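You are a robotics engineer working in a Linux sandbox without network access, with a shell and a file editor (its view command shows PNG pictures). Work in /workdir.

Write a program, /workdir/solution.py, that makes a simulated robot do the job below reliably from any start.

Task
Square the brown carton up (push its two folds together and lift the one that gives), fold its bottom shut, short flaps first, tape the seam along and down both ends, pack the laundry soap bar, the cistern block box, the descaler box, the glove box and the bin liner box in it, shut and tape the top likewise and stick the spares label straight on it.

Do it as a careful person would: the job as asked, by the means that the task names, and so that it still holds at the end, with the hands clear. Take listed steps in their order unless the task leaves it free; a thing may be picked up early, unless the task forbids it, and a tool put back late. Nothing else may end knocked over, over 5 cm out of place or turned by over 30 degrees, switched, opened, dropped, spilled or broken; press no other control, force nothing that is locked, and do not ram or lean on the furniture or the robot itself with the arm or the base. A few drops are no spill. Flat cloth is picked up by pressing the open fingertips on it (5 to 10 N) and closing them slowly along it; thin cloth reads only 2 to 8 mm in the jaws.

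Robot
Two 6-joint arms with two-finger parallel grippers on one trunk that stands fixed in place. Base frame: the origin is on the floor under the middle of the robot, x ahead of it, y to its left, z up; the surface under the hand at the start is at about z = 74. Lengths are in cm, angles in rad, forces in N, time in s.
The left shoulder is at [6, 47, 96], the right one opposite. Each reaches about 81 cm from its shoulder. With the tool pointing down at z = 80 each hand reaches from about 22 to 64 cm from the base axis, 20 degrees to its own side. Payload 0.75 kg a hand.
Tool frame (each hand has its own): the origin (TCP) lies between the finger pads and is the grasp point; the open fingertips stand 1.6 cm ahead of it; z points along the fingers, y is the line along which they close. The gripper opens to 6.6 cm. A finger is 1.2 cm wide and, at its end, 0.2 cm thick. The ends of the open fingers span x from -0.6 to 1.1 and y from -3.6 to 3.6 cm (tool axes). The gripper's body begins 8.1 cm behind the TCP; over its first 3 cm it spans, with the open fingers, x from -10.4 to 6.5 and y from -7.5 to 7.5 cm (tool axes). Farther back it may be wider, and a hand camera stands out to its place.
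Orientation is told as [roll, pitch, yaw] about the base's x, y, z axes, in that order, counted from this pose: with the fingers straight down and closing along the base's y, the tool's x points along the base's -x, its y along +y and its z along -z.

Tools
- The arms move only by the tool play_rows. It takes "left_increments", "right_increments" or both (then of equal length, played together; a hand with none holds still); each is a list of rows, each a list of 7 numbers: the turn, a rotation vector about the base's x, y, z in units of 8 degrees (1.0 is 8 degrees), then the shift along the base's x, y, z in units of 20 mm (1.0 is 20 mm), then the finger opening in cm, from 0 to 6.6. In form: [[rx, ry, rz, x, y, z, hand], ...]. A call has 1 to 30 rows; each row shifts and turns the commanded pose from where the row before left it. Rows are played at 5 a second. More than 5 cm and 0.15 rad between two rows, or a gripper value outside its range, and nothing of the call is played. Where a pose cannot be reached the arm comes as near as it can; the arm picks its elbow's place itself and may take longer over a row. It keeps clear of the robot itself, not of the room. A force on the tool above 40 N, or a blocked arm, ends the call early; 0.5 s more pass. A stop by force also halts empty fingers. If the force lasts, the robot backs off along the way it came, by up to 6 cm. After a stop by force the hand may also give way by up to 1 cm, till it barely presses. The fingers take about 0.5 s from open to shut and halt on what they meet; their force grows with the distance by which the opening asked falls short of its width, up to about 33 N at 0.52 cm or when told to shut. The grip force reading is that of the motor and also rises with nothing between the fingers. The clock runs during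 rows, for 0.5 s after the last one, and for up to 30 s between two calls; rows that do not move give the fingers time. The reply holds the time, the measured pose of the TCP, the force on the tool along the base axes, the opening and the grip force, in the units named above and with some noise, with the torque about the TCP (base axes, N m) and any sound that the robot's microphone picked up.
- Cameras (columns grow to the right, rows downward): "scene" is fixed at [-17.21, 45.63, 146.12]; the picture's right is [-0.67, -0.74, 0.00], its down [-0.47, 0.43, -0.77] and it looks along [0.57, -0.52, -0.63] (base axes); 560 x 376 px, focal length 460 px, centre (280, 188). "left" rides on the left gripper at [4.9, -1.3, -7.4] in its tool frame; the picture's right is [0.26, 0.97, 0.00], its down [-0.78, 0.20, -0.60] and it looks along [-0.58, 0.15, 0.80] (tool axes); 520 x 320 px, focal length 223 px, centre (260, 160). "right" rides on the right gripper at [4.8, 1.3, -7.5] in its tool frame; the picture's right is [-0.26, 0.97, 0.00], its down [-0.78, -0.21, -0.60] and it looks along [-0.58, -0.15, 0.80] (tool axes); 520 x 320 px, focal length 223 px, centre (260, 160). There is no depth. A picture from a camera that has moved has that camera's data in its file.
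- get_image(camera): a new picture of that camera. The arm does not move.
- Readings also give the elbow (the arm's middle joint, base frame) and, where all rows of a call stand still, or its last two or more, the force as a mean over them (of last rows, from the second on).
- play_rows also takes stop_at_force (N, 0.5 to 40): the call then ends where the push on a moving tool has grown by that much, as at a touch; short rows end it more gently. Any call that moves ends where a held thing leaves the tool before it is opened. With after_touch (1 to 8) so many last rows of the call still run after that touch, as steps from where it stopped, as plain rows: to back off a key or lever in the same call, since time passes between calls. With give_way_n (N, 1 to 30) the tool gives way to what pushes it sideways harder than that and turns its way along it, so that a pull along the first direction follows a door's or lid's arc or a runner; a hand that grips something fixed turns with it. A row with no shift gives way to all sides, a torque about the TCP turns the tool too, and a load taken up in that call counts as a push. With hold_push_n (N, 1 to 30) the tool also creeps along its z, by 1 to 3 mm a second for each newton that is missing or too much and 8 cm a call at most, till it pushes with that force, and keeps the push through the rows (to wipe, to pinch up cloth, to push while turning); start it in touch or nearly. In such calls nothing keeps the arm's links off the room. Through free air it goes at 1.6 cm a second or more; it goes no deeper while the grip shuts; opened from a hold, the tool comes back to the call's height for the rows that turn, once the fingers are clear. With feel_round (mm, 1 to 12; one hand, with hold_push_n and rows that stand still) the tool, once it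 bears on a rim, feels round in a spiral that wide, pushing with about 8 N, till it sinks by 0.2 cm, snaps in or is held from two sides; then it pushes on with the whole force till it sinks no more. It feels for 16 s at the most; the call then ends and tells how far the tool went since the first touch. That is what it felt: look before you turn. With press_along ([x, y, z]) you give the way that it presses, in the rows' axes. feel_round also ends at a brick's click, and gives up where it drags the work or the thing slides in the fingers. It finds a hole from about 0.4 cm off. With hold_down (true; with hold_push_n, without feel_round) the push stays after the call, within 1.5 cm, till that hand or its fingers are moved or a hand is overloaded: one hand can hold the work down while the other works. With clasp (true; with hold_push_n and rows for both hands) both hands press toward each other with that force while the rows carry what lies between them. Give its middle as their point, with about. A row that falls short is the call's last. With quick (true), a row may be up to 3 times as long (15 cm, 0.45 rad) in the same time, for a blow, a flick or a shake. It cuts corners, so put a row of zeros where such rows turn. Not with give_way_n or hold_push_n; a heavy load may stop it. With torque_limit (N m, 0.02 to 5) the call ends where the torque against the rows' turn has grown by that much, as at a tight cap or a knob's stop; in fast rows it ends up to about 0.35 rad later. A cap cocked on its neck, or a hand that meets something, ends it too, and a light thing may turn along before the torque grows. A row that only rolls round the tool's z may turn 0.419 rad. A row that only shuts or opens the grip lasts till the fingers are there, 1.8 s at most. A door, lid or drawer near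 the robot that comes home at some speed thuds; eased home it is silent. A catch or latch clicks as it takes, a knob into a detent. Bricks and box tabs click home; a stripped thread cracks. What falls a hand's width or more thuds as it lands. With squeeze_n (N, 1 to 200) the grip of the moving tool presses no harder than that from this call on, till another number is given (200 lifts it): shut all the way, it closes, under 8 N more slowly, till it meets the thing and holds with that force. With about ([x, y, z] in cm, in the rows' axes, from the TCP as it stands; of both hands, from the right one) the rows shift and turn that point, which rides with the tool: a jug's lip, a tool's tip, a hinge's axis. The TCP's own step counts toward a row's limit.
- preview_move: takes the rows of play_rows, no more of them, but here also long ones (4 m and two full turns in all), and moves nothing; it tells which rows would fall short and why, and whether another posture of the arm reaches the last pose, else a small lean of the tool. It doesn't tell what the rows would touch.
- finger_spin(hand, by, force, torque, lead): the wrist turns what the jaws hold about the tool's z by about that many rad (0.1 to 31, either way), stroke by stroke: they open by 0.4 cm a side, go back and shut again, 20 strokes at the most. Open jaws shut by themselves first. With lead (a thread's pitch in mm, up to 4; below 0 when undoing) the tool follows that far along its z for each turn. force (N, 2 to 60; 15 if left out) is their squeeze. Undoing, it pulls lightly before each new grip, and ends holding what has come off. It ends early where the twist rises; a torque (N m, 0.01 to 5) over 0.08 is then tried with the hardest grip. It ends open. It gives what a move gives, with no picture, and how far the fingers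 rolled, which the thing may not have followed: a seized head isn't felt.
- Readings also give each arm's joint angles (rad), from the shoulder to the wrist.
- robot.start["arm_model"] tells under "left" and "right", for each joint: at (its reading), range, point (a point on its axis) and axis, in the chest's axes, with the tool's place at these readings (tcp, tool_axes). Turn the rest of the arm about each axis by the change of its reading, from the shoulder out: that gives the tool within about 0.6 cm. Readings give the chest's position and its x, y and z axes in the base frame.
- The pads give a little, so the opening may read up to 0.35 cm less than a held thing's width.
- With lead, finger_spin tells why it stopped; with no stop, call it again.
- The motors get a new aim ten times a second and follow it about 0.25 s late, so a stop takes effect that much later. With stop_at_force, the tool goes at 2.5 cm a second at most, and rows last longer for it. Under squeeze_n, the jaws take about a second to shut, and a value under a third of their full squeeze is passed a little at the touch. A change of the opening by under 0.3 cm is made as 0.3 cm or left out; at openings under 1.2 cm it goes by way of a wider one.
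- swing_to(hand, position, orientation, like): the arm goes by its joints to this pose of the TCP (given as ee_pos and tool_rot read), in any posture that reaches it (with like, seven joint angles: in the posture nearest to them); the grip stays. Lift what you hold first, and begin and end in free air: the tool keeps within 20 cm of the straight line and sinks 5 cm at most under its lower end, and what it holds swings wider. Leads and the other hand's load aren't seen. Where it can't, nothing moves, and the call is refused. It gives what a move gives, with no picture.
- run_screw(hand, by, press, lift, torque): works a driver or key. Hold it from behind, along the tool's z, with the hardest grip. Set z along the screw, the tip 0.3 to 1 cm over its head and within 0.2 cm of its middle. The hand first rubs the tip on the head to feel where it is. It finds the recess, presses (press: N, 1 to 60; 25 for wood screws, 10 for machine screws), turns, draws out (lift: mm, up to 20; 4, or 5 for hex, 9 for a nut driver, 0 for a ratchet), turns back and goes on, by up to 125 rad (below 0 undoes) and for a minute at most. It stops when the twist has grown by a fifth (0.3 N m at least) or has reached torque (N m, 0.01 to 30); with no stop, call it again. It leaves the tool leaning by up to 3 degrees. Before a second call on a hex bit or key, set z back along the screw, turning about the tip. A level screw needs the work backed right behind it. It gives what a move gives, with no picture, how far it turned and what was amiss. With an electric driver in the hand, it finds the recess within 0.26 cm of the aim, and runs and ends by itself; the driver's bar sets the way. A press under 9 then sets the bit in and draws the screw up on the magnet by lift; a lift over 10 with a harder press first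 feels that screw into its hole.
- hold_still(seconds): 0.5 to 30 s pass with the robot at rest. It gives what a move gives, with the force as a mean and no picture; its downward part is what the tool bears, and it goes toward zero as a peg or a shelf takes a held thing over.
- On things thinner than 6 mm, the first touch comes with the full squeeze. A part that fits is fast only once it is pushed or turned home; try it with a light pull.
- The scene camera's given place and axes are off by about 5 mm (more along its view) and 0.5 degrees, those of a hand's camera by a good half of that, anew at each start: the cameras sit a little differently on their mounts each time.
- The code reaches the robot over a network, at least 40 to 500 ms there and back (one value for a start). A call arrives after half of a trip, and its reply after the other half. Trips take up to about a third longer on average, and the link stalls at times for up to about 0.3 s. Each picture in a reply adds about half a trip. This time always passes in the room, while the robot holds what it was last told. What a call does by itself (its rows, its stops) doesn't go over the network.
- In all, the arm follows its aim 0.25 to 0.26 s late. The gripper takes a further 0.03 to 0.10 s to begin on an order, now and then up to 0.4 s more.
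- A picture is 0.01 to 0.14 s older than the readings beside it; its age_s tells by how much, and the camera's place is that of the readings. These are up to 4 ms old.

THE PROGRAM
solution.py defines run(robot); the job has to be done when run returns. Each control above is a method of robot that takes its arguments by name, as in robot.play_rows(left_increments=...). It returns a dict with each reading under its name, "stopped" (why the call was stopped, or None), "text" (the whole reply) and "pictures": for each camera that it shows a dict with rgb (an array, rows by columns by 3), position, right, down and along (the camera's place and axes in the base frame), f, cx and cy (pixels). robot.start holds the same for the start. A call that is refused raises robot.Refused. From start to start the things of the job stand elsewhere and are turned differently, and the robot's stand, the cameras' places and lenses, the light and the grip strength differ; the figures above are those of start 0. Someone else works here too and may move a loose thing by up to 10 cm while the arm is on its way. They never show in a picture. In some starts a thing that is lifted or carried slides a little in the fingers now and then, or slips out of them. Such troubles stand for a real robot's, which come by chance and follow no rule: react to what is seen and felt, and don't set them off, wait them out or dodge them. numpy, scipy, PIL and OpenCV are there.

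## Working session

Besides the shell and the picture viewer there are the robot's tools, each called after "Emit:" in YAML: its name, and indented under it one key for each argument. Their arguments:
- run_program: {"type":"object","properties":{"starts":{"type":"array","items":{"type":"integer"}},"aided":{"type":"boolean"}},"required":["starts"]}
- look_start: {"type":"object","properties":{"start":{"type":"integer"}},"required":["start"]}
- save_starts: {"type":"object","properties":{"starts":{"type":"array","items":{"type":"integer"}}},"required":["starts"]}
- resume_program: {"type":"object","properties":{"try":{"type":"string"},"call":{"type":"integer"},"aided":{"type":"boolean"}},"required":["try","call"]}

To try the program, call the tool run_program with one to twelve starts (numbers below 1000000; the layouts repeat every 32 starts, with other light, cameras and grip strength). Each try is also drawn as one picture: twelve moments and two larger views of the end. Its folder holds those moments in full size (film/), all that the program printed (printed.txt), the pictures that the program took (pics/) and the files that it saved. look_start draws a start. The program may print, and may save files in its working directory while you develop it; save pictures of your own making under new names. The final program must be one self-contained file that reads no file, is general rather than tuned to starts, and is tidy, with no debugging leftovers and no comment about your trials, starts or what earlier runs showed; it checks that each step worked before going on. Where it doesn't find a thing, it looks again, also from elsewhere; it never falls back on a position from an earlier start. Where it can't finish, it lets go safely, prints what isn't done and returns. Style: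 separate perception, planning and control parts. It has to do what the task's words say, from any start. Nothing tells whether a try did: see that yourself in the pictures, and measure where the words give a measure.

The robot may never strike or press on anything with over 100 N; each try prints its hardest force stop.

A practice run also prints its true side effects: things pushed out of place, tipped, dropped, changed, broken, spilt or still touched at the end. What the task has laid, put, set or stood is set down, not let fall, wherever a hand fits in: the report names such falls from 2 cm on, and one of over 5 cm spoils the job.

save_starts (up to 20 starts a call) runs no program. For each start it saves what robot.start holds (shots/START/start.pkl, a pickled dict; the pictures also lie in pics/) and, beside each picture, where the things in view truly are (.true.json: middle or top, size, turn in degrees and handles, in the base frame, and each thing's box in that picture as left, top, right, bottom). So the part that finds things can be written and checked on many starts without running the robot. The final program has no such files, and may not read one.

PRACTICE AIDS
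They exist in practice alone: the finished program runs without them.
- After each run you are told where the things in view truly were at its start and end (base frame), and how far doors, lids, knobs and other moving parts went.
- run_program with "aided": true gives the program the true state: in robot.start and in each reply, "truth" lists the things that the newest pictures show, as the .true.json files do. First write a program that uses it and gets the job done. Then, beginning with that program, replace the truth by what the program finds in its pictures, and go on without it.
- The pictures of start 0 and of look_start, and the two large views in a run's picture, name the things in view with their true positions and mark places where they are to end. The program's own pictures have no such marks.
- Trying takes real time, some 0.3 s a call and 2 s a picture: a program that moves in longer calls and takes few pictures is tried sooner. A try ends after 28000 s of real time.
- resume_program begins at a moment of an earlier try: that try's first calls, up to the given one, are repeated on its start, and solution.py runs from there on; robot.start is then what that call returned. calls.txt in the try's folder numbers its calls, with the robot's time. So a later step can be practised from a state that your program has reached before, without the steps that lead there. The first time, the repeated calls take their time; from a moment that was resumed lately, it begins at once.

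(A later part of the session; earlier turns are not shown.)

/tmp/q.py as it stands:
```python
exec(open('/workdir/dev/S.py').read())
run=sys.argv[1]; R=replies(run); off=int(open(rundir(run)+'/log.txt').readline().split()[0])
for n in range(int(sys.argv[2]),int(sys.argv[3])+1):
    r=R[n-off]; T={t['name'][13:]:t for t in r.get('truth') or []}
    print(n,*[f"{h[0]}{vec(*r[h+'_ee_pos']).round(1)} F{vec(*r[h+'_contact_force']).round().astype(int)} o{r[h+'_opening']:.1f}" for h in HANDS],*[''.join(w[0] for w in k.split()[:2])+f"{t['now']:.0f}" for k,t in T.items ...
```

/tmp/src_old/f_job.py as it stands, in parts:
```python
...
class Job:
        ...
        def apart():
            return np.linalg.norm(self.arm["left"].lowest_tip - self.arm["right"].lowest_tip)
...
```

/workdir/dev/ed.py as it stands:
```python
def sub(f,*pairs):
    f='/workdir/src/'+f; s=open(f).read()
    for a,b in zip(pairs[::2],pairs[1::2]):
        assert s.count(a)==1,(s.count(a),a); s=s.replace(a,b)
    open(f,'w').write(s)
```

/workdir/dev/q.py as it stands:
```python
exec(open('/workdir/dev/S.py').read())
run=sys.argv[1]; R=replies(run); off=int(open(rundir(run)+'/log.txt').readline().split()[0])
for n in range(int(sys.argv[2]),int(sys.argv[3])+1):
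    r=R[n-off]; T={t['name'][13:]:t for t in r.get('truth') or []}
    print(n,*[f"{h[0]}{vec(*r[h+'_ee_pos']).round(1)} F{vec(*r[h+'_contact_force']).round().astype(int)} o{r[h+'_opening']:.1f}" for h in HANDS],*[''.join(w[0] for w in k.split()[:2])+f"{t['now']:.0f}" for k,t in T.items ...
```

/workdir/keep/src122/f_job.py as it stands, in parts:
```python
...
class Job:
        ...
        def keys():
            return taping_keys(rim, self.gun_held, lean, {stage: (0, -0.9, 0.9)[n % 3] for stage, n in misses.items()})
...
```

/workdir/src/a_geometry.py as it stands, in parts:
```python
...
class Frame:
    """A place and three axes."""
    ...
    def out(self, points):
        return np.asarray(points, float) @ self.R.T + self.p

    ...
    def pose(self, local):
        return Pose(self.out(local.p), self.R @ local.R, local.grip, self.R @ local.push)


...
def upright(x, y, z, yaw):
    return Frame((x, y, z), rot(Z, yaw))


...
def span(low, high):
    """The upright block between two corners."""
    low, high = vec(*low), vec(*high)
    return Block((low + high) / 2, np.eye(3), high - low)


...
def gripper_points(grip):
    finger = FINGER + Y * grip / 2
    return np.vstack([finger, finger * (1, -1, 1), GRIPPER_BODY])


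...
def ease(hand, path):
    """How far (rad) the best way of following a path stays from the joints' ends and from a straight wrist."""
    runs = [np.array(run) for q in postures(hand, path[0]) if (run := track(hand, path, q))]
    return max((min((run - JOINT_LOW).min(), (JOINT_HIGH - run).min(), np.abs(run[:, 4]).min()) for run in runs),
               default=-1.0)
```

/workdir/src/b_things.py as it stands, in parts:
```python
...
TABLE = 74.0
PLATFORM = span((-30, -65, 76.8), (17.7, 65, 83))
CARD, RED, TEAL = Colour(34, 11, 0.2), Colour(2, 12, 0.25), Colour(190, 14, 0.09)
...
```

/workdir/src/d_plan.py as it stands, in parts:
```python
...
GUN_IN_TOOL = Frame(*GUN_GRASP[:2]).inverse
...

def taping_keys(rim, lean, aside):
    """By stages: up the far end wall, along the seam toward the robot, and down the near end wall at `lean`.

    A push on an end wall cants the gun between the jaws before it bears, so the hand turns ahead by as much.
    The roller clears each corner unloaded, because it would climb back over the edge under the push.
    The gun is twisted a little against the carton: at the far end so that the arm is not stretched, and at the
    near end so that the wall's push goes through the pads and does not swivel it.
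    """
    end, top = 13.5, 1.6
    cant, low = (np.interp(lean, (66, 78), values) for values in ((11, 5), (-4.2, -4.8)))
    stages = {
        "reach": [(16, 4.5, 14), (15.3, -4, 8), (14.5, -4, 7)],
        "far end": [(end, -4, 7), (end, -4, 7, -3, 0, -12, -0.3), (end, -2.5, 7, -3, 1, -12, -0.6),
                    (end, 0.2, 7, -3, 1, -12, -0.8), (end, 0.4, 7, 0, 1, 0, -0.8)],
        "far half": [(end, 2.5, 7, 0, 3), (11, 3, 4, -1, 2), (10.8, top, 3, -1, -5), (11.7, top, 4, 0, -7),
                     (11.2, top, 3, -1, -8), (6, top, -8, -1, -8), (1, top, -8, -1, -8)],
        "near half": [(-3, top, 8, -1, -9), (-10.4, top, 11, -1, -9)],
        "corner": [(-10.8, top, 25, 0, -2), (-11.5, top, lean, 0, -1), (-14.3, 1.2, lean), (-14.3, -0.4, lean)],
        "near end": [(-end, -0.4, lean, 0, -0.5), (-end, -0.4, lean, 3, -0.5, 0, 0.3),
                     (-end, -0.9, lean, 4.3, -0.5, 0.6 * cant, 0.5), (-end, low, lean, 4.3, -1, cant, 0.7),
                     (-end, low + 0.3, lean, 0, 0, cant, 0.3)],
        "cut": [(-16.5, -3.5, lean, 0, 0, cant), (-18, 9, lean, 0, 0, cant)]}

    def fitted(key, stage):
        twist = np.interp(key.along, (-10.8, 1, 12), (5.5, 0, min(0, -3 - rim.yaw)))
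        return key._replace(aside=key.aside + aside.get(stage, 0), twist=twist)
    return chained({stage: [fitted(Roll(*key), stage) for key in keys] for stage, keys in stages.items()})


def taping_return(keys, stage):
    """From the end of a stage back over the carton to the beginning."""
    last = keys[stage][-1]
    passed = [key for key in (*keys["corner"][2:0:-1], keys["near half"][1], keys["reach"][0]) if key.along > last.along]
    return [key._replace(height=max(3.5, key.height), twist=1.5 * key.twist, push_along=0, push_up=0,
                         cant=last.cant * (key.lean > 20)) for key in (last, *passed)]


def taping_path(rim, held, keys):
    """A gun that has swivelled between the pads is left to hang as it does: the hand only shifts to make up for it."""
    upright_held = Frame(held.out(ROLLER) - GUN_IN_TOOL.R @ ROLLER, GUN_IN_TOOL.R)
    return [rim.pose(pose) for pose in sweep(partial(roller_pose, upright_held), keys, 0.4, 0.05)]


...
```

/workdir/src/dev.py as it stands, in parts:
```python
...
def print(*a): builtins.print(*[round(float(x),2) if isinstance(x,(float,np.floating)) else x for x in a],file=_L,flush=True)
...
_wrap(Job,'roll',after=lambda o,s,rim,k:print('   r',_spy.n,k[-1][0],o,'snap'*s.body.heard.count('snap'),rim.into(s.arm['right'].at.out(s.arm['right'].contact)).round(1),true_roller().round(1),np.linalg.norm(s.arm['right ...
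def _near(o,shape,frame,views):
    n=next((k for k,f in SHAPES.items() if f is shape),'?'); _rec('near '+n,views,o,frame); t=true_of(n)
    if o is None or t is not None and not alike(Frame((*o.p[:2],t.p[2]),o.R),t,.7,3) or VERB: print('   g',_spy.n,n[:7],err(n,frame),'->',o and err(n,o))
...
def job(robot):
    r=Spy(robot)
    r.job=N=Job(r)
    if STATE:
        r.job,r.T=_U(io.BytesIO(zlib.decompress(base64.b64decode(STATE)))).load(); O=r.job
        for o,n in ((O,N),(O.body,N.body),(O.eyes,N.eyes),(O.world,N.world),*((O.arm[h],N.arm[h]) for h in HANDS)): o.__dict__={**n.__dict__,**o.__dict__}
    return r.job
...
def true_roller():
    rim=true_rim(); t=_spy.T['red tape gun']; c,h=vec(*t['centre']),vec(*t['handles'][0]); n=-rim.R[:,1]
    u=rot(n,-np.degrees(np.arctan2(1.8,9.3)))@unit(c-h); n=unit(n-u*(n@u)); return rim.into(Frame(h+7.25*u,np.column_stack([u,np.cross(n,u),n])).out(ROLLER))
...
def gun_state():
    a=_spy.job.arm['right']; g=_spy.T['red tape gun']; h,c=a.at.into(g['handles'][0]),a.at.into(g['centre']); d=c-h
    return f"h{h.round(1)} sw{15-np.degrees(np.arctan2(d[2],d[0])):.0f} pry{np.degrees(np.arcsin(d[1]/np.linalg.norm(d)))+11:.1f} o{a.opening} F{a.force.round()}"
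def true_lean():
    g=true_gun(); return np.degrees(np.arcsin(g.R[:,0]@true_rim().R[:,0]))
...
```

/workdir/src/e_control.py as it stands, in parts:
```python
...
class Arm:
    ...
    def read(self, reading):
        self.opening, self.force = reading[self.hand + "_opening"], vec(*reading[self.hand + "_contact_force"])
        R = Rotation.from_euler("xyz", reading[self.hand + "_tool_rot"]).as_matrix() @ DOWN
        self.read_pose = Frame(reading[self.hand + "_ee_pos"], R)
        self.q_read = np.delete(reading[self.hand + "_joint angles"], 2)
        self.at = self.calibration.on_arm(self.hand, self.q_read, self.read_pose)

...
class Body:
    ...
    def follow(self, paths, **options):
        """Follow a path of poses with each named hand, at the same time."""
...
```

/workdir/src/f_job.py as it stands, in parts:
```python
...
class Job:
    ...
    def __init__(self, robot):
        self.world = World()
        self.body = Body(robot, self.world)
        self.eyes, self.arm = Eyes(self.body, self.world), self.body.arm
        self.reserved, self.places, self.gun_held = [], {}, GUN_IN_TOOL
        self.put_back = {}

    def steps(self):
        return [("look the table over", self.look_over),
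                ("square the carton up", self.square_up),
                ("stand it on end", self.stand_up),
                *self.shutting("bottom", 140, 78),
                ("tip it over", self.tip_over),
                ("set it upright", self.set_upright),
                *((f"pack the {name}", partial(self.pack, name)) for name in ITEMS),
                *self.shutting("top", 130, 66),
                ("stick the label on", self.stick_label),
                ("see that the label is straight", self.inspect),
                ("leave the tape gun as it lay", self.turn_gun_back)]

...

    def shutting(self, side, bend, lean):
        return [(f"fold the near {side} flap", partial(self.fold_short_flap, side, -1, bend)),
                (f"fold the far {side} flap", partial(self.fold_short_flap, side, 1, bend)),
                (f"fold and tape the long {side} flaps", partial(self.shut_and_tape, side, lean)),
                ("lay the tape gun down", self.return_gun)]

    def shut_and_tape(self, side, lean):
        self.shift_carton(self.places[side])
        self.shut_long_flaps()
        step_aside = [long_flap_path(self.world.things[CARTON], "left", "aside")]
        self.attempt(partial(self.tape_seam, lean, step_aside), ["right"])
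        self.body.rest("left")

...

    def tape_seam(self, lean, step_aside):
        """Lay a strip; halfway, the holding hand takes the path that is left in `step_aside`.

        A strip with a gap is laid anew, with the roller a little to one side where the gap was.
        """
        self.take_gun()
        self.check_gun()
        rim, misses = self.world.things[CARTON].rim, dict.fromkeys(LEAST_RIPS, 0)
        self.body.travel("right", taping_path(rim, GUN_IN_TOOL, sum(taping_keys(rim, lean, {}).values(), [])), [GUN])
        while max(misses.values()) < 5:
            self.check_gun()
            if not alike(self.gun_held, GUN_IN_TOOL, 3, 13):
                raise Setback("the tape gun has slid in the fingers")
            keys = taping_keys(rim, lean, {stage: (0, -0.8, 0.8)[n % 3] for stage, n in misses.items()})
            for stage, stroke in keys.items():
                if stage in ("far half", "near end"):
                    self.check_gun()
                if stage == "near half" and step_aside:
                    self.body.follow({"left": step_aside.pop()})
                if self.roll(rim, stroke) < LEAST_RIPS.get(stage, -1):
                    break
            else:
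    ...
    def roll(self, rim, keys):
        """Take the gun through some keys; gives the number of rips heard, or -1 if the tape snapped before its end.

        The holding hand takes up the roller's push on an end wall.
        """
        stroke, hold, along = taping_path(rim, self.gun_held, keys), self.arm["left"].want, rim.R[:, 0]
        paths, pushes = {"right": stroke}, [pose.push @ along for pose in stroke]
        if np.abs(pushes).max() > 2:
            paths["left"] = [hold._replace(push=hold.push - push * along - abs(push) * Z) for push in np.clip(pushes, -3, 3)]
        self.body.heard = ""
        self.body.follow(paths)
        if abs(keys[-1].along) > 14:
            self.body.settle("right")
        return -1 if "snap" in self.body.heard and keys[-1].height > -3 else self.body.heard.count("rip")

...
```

```bash
cd /workdir && sed -n 1,235p src/e_control.py; sed -n 88,128p src/a_geometry.py; python3 dev/q.py 170 633 640 | cut -c1-110
```

```text
# ======================================================================
# Control
# ======================================================================

class Arm:
    """One arm: where it is meant to be, where it is read to be, and what it was told.

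    The joints trail their aim by their friction and sag under their weight, so the
    aim is put ahead of the wanted pose by as much.
    """

    def __init__(self, hand, reading, calibration):
        self.hand, self.calibration = hand, calibration
        self.bear()
        self.slack, self.push = np.zeros(6), np.zeros(3)
        self.read(reading)
        self.grip = self.opening if reading[hand + "_grip_force"] < 3 else 0.0
        self.restart()
        self.aim = self.aim_for(self.q)

    def bear(self, load=None, weight=0.0, contact=np.zeros(3)):
        """Note what the hand holds: its points and the one that it pushes with, in the tool's frame, and its weight."""
        self.load, self.weight, self.contact = load, weight, contact

    def read(self, reading):
        self.opening, self.force = reading[self.hand + "_opening"], vec(*reading[self.hand + "_contact_force"])
        R = Rotation.from_euler("xyz", reading[self.hand + "_tool_rot"]).as_matrix() @ DOWN
        self.read_pose = Frame(reading[self.hand + "_ee_pos"], R)
        self.q_read = np.delete(reading[self.hand + "_joint angles"], 2)
        self.at = self.calibration.on_arm(self.hand, self.q_read, self.read_pose)

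    @property
    def want(self):
        return Pose(*forward(self.hand, self.q)[:2], self.grip, self.push)

    @property
    def give(self):
        """How far something holds the tool off its wanted place."""
        return self.at.p - self.want.p

    @property
    def lowest_tip(self):
        return min(self.at.out([(0, side * self.opening / 2, TIP) for side in (1, -1)]), key=lambda p: p[2])

    def aim_for(self, q):
        p, R, points, axes = forward(self.hand, q)
        sag = GRAVITY_SAG * np.cross(axes, p - points)[:, 2]
        torque = np.cross(axes, p + R @ self.contact - points) @ self.push
        if self.weight:
            torque += np.cross(axes, p + R @ self.load.mean(0) - points)[:, 2] * self.weight
        ahead = FRICTION_LAG * self.slack + sag + torque / STIFFNESS
        p, R = forward(self.hand, q + ahead - self.calibration.offset[self.hand])[:2]
        return Frame(p - self.calibration.foot[self.hand], R)

    def row_to(self, q, grip, push=np.zeros(3)):
        self.push = push
        self.slack = np.clip(self.slack + (q - self.q) / np.radians(0.1), -1, 1)
        aim = self.aim_for(q)
        turn, shift = to_rotvec(aim.R @ self.aim.R.T), aim.p - self.aim.p
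        part = 1 / max(1, np.linalg.norm(turn) / 0.148, np.linalg.norm(shift) / 4.9)
        self.aim = Frame(self.aim.p + part * shift, from_rotvec(part * turn) @ self.aim.R)
        self.q, self.grip = q, float(np.clip(grip, 0, OPEN))
        return [*(np.degrees(part * turn) / 8).tolist(), *(part * shift / 2).tolist(), self.grip]

    def learn_offset(self):
        """In free air, what is left of the error is an error in the recorded aim."""
        twist = to_rotvec(self.at.R @ self.want.R.T)
        gain = 1.0 if np.linalg.norm(self.give) > 0.4 else 0.6
        self.aim = Frame(self.aim.p + gain * self.give, from_rotvec(gain * twist) @ self.aim.R)

    def learn_height(self):
        self.aim = Frame(self.aim.p + 0.8 * self.give * Z, self.aim.R)

    def restart(self):
        """Take the place where the arm has stopped as the wanted one."""
        q = self.q_read + self.calibration.offset[self.hand]
        self.q, self.aim = (track(self.hand, [self.at], q) or [q])[0], self.read_pose


class Body:
    """Both arms, moved along paths of poses."""

    def __init__(self, robot, world):
        self.robot, self.world, self.calibration = robot, world, Calibration()
        self.arm = {hand: Arm(hand, robot.start, self.calibration) for hand in HANDS}
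        self.reply, self.heard = robot.start, ""

    def adopt(self, calibration):
        self.calibration = calibration
        for arm in self.arm.values():
            arm.calibration, aim = calibration, arm.aim
            arm.read(self.reply)
            arm.restart()
            arm.aim = aim

    def picture(self, camera):
        picture = self.robot.get_image(camera=camera)["pictures"][camera]
        return self.calibration.correct(View(camera, picture, self.arm[camera].q_read if camera in HANDS else None))

    def take(self, reply):
        self.reply = reply
        self.heard += str(reply.get("heard") or "")
        for arm in self.arm.values():
            arm.read(reply)

    def play(self, runs, free=False, **options):
        """Play runs of (joint angles, grip) by hand; True if all of it was played."""
        length = max(len(run) for run in runs.values())
        calls = int(np.ceil(length / 30))
        for part in np.array_split(np.arange(length), calls):
            rows = {hand + "_increments": [self.arm[hand].row_to(*run[min(k, len(run) - 1)]) for k in part]
                    for hand, run in runs.items()}
            self.take(self.robot.play_rows(**rows, **options))
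            if self.reply["stopped"] or "out of reach" in self.reply["text"]:
                for hand in HANDS if self.reply["stopped"] else runs:
                    self.arm[hand].restart()
                return False
        for hand in runs:
            if free:
                self.arm[hand].learn_offset()
            elif "hold_push_n" in options:
                self.arm[hand].restart()
        return True

    def follow(self, paths, **options):
        """Follow a path of poses with each named hand, at the same time."""
        runs, lead_in = {}, {hand: line(self.arm[hand].want, path[0]) for hand, path in paths.items()}
        longest = max(map(len, lead_in.values()))
        for hand, path in paths.items():
            path = lead_in[hand] + lead_in[hand][-1:] * (longest - len(lead_in[hand])) + path[1:]
            joints = track(hand, path, self.arm[hand].q)
            if joints is None:
                raise Setback(f"the {hand} arm cannot follow its path")
            runs[hand] = [(q, pose.grip, pose.push) for q, pose in zip(joints, path)]
        played = self.play(runs, **options)
        if not played and "stop_at_force" not in options:
            raise Setback(f"a move ended early ({self.reply['stopped'] or 'out of reach'})")
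        return played

    def persevere(self, paths, **options):
        """Follow paths, and go on once more from where a passing jolt has stopped the hands."""
        try:
            self.follow(paths, **options)
        except Setback:
            if max(np.linalg.norm(self.arm[hand].force) for hand in paths) > 15:
                raise
            done = sum(cdist([pose.p for pose in path], [self.arm[hand].at.p]) for hand, path in paths.items()).argmin()
            self.follow({hand: path[done:] for hand, path in paths.items()}, **options)

    def probe(self, hand, path):
        """Follow a path unless something is in the way. The first stretch only turns the joints' friction round."""
        self.follow({hand: path[:2]})
        return self.follow({hand: path[2:]}, stop_at_force=16)

    def move(self, hand, pose, step=1.5, **options):
        return self.follow({hand: line(self.arm[hand].want, pose, step)}, **options)

    def settle(self, hand):
        """In free air, bring the tool to its wanted place."""
        arm = self.arm[hand]
        if np.linalg.norm(arm.give) > 3:
            raise Setback(f"the {hand} arm is held up on its way")
        arm.learn_offset()
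        self.grip(hand, arm.grip)

    def nudge(self, hand, by):
        arm = self.arm[hand]
        path = line(arm.want, shifted(arm.want, by))
        joints = loose_track(hand, [pose.p for pose in path], arm.q)
        self.play({hand: [(q, pose.grip, pose.push) for q, pose in zip(joints, path)]})
        if self.reply["stopped"]:
            raise Setback(f"a move ended early ({self.reply['stopped']})")

    def grip(self, hand, opening, **options):
        self.play({hand: [(self.arm[hand].q, opening, self.arm[hand].push)] * (8 if options else 3)}, **options)
        return self.arm[hand].opening

    def feel(self, hand, lowest):
        """Lower the fingertips bit by bit until they touch; gives their height."""
        arm, free = self.arm[hand], self.arm[hand].force[2]
        while arm.force[2] < free + 7 and arm.lowest_tip[2] - arm.give[2] > lowest:
            self.nudge(hand, -0.2 * Z)
        return arm.lowest_tip[2]

    def feel_table(self, hand):
        """A fingertip that rests on the table tells the arm's own height best."""
        error = TABLE - self.feel(hand, TABLE - 1.2)
        if abs(error) > 0.6:
            raise Setback(f"the {hand} hand does not feel the table")
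        self.calibration.foot[hand] += error * Z
        self.arm[hand].read(self.reply)

    def wait(self, seconds):
        self.take(self.robot.hold_still(seconds=seconds))

    def room(self, hand, grip, ignore):
        other = self.arm[OTHER[hand]]
        balls = body_balls(other.hand, other.q, other.grip, other.load)
        return Room(hand, self.world.obstacles(ignore), balls, grip, self.arm[hand].load)

    def swing(self, hand, q):
        arm = self.arm[hand]
        aim = arm.aim_for(q)
        try:
            self.take(self.robot.swing_to(hand=hand, position=aim.p.tolist(), like=np.insert(q, 2, 0).tolist(),
                                          orientation=Rotation.from_matrix(aim.R @ DOWN).as_euler("xyz").tolist()))
        except self.robot.Refused:
            return False
        if self.reply["stopped"]:
            arm.restart()
            raise Setback(f"a swing ended early ({self.reply['stopped']})")
        arm.q, arm.aim = q, aim
        return True

    def drive(self, hand, stops, grip):
        """Go through joint-space stops. Rows cannot tell how a straight wrist is to bend, so a swing takes it past."""
        run = [q for a, b in zip([self.arm[hand].q, *stops], stops) for q in joint_steps(hand, a, b)]
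        while run:
            first, past = straight_stretch(run)
            if first and not self.play({hand: [(q, grip) for q in run[:first]]}):
                return False
            if first == len(run):
                break
            landed = next((k for k in range(past, len(run))[:7:2] if self.swing(hand, run[k])), None)
            if landed is None or landed == len(run) - 1:
                return self.play({hand: [(q, grip) for q in run[landed or first:]]})
            run = run[landed:]
        return True

    def travel(self, hand, path, ignore=(), like=None):
        """Go through free air to the beginning of a path, in a posture fit for all of it and like some other."""
        arm, grip = self.arm[hand], path[0].grip
        room = self.room(hand, grip, ignore)


def line(a, b, step=1.5, turn=0.08):
    """Poses from a (left out) to b."""
    w = to_rotvec(b.R @ a.R.T)
    n = int(np.ceil(max(np.linalg.norm(b.p - a.p) / step, np.linalg.norm(w) / turn,
                        np.linalg.norm(b.push - a.push) / 4, 1e-6)))
    return [Pose(a.p + (b.p - a.p) * t, from_rotvec(w * t) @ a.R, b.grip, a.push + (b.push - a.push) * t)
            for t in np.arange(1, n + 1) / n]


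def descent(pose, height):
    return [shifted(pose, height * Z)] + line(shifted(pose, height * Z), pose)


def advance(pose, distance=8):
    """Up to a pose along the fingers, so that the hand's camera sees where they go."""
    start = shifted(pose, -distance * pose.R[:, 2])
    return [start] + line(start, pose)


def sweep(pose_at, keys, step=1.0, turn=0.08):
    """Poses of pose_at(*key) as its arguments run evenly through the keys."""
    path = [pose_at(*keys[0])]
    for a, b in zip(keys, keys[1:]):
        a, b = vec(*a), vec(*b)
        middle, end = pose_at(*(a + b) / 2), pose_at(*b)
        n = len(line(path[-1], middle, step, turn)) + len(line(middle, end, step, turn))
        path += [pose_at(*(a + (b - a) * t)) for t in np.arange(1, n + 1) / n]
    return path


def sweep_both(pose_at, keys, step=1.0, turn=0.08):
    """The same for both hands, in step; pose_at takes the hand first."""
    keys = np.array(keys, float)
    even = [keys[0]]
    for a, b in zip(keys, keys[1:]):
        n = max(len(sweep(partial(pose_at, hand), (a, b), step, turn)) for hand in HANDS)
        even += list(np.linspace(a, b, n)[1:])
    return {hand: [pose_at(hand, *key) for key in even] for hand in HANDS}

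633 l[35.7 -0.5 85.7] F[-1  3 14] o0.0 r[ 9.2 -8.1 91.9] F[-2  0 -8] o2.2 ft90 lt90 lw89 bt90 lb90 rt90 [61.1,
634 l[35.7 -0.5 85.7] F[-1  2 13] o0.0 r[ 9.9 -7.5 91.6] F[-1  2 -6] o2.2 ft90 lt90 lw89 bt90 lb90 rt90 [61.1,
635 l[35.7 -0.5 85.7] F[ 1  4 16] o0.0 r[10.5 -7.  91.8] F[-3 -4  0] o2.2 ft90 lt90 lw89 bt90 lb90 rt90 [61.1,
636 l[35.7 -0.4 85.7] F[ 6  6 20] o0.0 r[11.2 -6.8 91.7] F[-4 -4 -1] o2.3 ft90 lt90 lw89 bt90 lb90 rt90 [61.1,
637 l[34.2 -1.3 85.7] F[ 9 -2 20] o0.0 r[11.4 -6.8 91.4] F[-4 -4  0] o2.4 lt90 ft90 lw89 bt90 lb90 rt90 [61.1,
638 l[34.1 -1.2 85.6] F[12  1 22] o0.0 r[11.7 -6.8 91. ] F[-4 -4  0] o2.5 lt90 ft90 lw89 bt90 lb90 rt90 [61.1,
639 l[34.1 -1.2 85.6] F[15  1 24] o0.0 r[12.1 -6.8 90.6] F[-6 -4  0] o2.5 lt90 ft90 lw89 bt90 lb90 rt90 [61.1,
640 l[34.1 -1.3 85.6] F[ 1 -2 -1] o0.0 r[12.2 -6.8 90.5] F[ 0 -1  0] o2.5 lt90 ft90 lw89 bt90 lb90 rt90 [61.1,
```

```bash
cd /workdir && export OMP_NUM_THREADS=1 && grep -n "taping_keys\|roller_pose" src/[a-f]*.py && PYTHONPATH=dev python3 - <<'E'
from ed import sub
sub('d_plan.py','def taping_keys(rim, lean, aside):\n    """By stages: up the far end wall, along the seam toward the robot, and down the near end wall at `lean`.',
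 'def taping_keys(rim, aside):\n    """By stages: up the far end wall, along the seam toward the robot, and down the near end wall.',
'''    near end so that the wall's push goes through the pads and does not swivel it.
    """
    end, top = 13.5, 1.6
    cant, low = (np.interp(lean, (66, 78), values) for values in ((11, 5), (-4.2, -4.8)))
''','''    near end so that the wall's push goes through the pads and does not swivel it.
    There its handle stays as low as the robot's platform allows, because the blade cuts when the handle rises.
    """
    end, top, lowest = 13.5, 1.6, PLATFORM_TOP - 2 - rim.p[2]
    low = max(-4.8, lowest)

    def near(along, height, *rest):
        return -along, height, min(78, 67 + 2.4 * (height - lowest)), *rest
''',
'''(-11.5, top, lean, 0, -1), (-14.3, 1.2, lean), (-14.3, -0.4, lean)],
        "near end": [(-end, -0.4, lean, 0, -0.5), (-end, -0.4, lean, 3, -0.5, 0, 0.3),
                     (-end, -0.9, lean, 4.3, -0.5, 0.6 * cant, 0.5), (-end, low, lean, 4.3, -1, cant, 0.7),
                     (-end, low + 0.3, lean, 0, 0, cant, 0.3)],
        "cut": [(-16.5, -3.5, lean, 0, 0, cant), (-18, 9, lean, 0, 0, cant)]}
''','''near(11.5, top, 0, -1), near(14.3, 1.2), near(14.3, -0.4)],
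        "near end": [near(end, -0.4, 0, -0.5), near(end, -0.4, 3, -0.5, 0, 0.3),
                     *(near(end, height, 4.3, -0.8, 0, 0.6) for height in np.linspace(-0.9, low, 4)),
                     near(end, low + 0.3, 0, 0, 0, 0.3)],
        "cut": [near(16.5, -3.4), near(18, 9)]}
''',
'''push_along=0, push_up=0,
                         cant=last.cant * (key.lean > 20)) for key in (last, *passed)]
''','''push_along=0, push_up=0) for key in (last, *passed)]


def canted(key, opening):
    """At the near end the hand makes up for the gun's cant, which shows in how far it has prised the jaws apart."""
    return key._replace(cant=np.clip(46 * (opening - 2.18), 0, 16)) if key.lean > 45 else key
''')
sub('b_things.py','PLATFORM = span((-30, -65, 76.8), (17.7, 65, 83))','PLATFORM_TOP = 83\nPLATFORM = span((-30, -65, 76.8), (17.7, 65, PLATFORM_TOP))')
sub('f_job.py','self.shutting("bottom", 140, 78)','self.shutting("bottom", 140)','self.shutting("top", 130, 66)','self.shutting("top", 130)',
'def shutting(self, side, bend, lean):','def shutting(self, side, bend):','partial(self.shut_and_tape, side, lean)','partial(self.shut_and_tape, side)',
'def shut_and_tape(self, side, lean):','def shut_and_tape(self, side):','partial(self.tape_seam, lean, step_aside)','partial(self.tape_seam, step_aside)',
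'def tape_seam(self, lean, step_aside):','def tape_seam(self, step_aside):','taping_keys(rim, lean, {})','taping_keys(rim, {})','taping_keys(rim, lean, {stage','taping_keys(rim, {stage',
'''or -1 if the tape snapped before its end.

        The holding hand takes up the roller's push on an end wall.
        """
        stroke, hold, along = taping_path(rim, self.gun_held, keys), self.arm["left"].want, rim.R[:, 0]
        paths, pushes = {"right": stroke}, [pose.push @ along for pose in stroke]
        if np.abs(pushes).max() > 2:
            paths["left"] = [hold._replace(push=hold.push - push * along - abs(push) * Z) for push in np.clip(pushes, -3, 3)]
        self.body.heard = ""
        self.body.follow(paths)
''','''or -1 if the tape snapped.

        The holding hand takes up the roller's push on an end wall.
        """
        hold, along, self.body.heard = self.arm["left"].want, rim.R[:, 0], ""
        for first, *rest in zip(keys, keys[1:]) if keys[0].lean > 45 else [keys]:
            first, self.prised = canted(first, self.prised), self.arm["right"].opening
            paths = {"right": taping_path(rim, self.gun_held, [first] + [canted(key, self.prised) for key in rest])}
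            pushes = np.clip([pose.push @ along for pose in paths["right"]], -3, 3)
            if np.abs(pushes).max() > 2:
                paths["left"] = [hold._replace(push=hold.push - push * along - abs(push) * Z) for push in pushes]
            self.body.follow(paths)
''','if "snap" in self.body.heard and keys[-1].height > -3 else','if "snap" in self.body.heard else',
'''        self.reserved, self.places, self.gun_held = [], {}, GUN_IN_TOOL
        self.put_back = {}
''','''        self.reserved, self.places, self.put_back = [], {}, {}
        self.gun_held, self.prised = GUN_IN_TOOL, 0
''')
E
grep -n "taping_keys\|roller_pose" src/[a-f]*.py; cat dev/all; cat > /tmp/a.py <<'E'
exec(open('/workdir/dev/S.py').read())
for z in (84.75,93.3):
 for x,y,yaw in ((39.8,-6.5,-3),(38,-8.3,1),(41.5,-9.8,-7),(35,-6.5,1),(38.5,-9.5,-2),(33.5,-8,5))[(z>90)*3:][:3]:
  rim=upright(x,y,z,yaw); K=taping_keys(rim,{}); out=[]
  for o in (2.18,2.6):
    ks=sum(K.values(),[]); P=taping_path(rim,GUN_IN_TOOL,[canted(k,o) for k in ks]); out+=[ease('right',P).round(2)]
    P=taping_path(rim,GUN_IN_TOOL,[canted(k,o) for k in K['corner']+K['near end']+K['cut']]); out+=[ease('right',P).round(2),min(Frame(*p[:2]).out(gripper_points(2))[:,2].min() for p in P).round(2)]
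    P=taping_path(rim,GUN_IN_TOOL,[canted(k,o) for k in taping_return(K,'near end')]); out+=[ease('right',P).round(2)]
  print(z,x,y,yaw,*out)
 print(np.array(K['near end']))
E
python3 /tmp/a.py
```

```text
src/d_plan.py:367:def roller_pose(held, *key):
src/d_plan.py:375:def taping_keys(rim, lean, aside):
src/d_plan.py:415:    return [rim.pose(pose) for pose in sweep(partial(roller_pose, upright_held), keys, 0.4, 0.05)]
src/dev.py:135:    J.take_gun(); J.check_gun(); rim=J.world.things[CARTON].rim; K=taping_keys(rim,lean,{})
src/exp.py:6:    K=taping_keys(rim,75,{})
src/f_job.py:413:        self.body.travel("right", taping_path(rim, GUN_IN_TOOL, sum(taping_keys(rim, lean, {}).values(), [])), [GUN])
src/f_job.py:418:            keys = taping_keys(rim, lean, {stage: (0, -0.8, 0.8)[n % 3] for stage, n in misses.items()})
src/d_plan.py:367:def roller_pose(held, *key):
src/d_plan.py:375:def taping_keys(rim, aside):
src/d_plan.py:423:    return [rim.pose(pose) for pose in sweep(partial(roller_pose, upright_held), keys, 0.4, 0.05)]
src/dev.py:135:    J.take_gun(); J.check_gun(); rim=J.world.things[CARTON].rim; K=taping_keys(rim,lean,{})
src/exp.py:6:    K=taping_keys(rim,75,{})
src/f_job.py:413:        self.body.travel("right", taping_path(rim, GUN_IN_TOOL, sum(taping_keys(rim, {}).values(), [])), [GUN])
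src/f_job.py:418:            keys = taping_keys(rim, {stage: (0, -0.8, 0.8)[n % 3] for stage, n in misses.items()})
#!/bin/bash
# all [RUN CALL STEP]: the whole job with retries
cd /workdir; dev/b $1 $2 <<F
def run(robot):
    J=job(robot)
    for k,(n,s) in enumerate(J.steps()):
        if k>=${3:-0} and k<${4:-99}: _spy.save(); print(_spy.n,'STEP',k); J.attempt(s)
    print('DONE')
F
84.75 39.8 -6.5 -3 0.39 0.39 83.93 0.35 0.39 0.39 84.09 0.35
84.75 38 -8.3 1 0.24 0.24 83.93 0.21 0.24 0.24 84.09 0.21
84.75 41.5 -9.8 -7 0.35 0.35 83.93 0.32 0.35 0.35 84.09 0.32
[[-14.3   -0.4   75.04   0.     0.     0.     0.     5.5 ]
 [-13.5   -0.4   75.04   0.    -0.5    0.     0.     5.5 ]
 [-13.5   -0.4   75.04   3.    -0.5    0.     0.3    5.5 ]
 [-13.5   -0.9   73.84   4.3   -0.8    0.     0.6    5.5 ]
 [-13.5   -1.85  71.56   4.3   -0.8    0.     0.6    5.5 ]
 [-13.5   -2.8   69.28   4.3   -0.8    0.     0.6    5.5 ]
 [-13.5   -3.75  67.     4.3   -0.8    0.     0.6    5.5 ]
 [-13.5   -3.45  67.72   0.     0.     0.     0.3    5.5 ]]
93.3 35 -6.5 1 0.32 0.32 88.01 0.32 0.32 0.32 88.19 0.32
93.3 38.5 -9.5 -2 0.27 0.27 88.01 0.3 0.27 0.27 88.19 0.3
93.3 33.5 -8 5 0.2 0.2 88.01 0.24 0.2 0.2 88.19 0.24
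[[-14.3  -0.4  78.    0.    0.    0.    0.    5.5]
 [-13.5  -0.4  78.    0.   -0.5   0.    0.    5.5]
 [-13.5  -0.4  78.    3.   -0.5   0.    0.3   5.5]
 [-13.5  -0.9  78.    4.3  -0.8   0.    0.6   5.5]
 [-13.5  -2.2  78.    4.3  -0.8   0.    0.6   5.5]
 [-13.5  -3.5  78.    4.3  -0.8   0.    0.6   5.5]
 [-13.5  -4.8  78.    4.3  -0.8   0.    0.6   5.5]
 [-13.5  -4.5  78.    0.    0.    0.    0.3   5.5]]
```

```bash
cd /workdir && sed -i 's/K=taping_keys(rim,lean,{})/K=taping_keys(rim,{})/' src/dev.py && python3 - <<'E'
s=open('src/dev.py').read()
s=s.replace("def _near(o,shape","def _tp(rim,held,keys):\n    if len(keys)==2 and keys[0].push_along>4 and keys[1].push_along==0: print('   E',_spy.n,true_roller().round(1),f'L{true_lean():.0f} cant{keys[0].cant:.0f}',gun_state(),_spy.job.body.reply['right_grip_force'])\n_wrap(None,'taping_path',before=_tp)\ndef _near(o,shape")
open('src/dev.py','w').write(s)
E
dev/all
```

```text
(no output)
```

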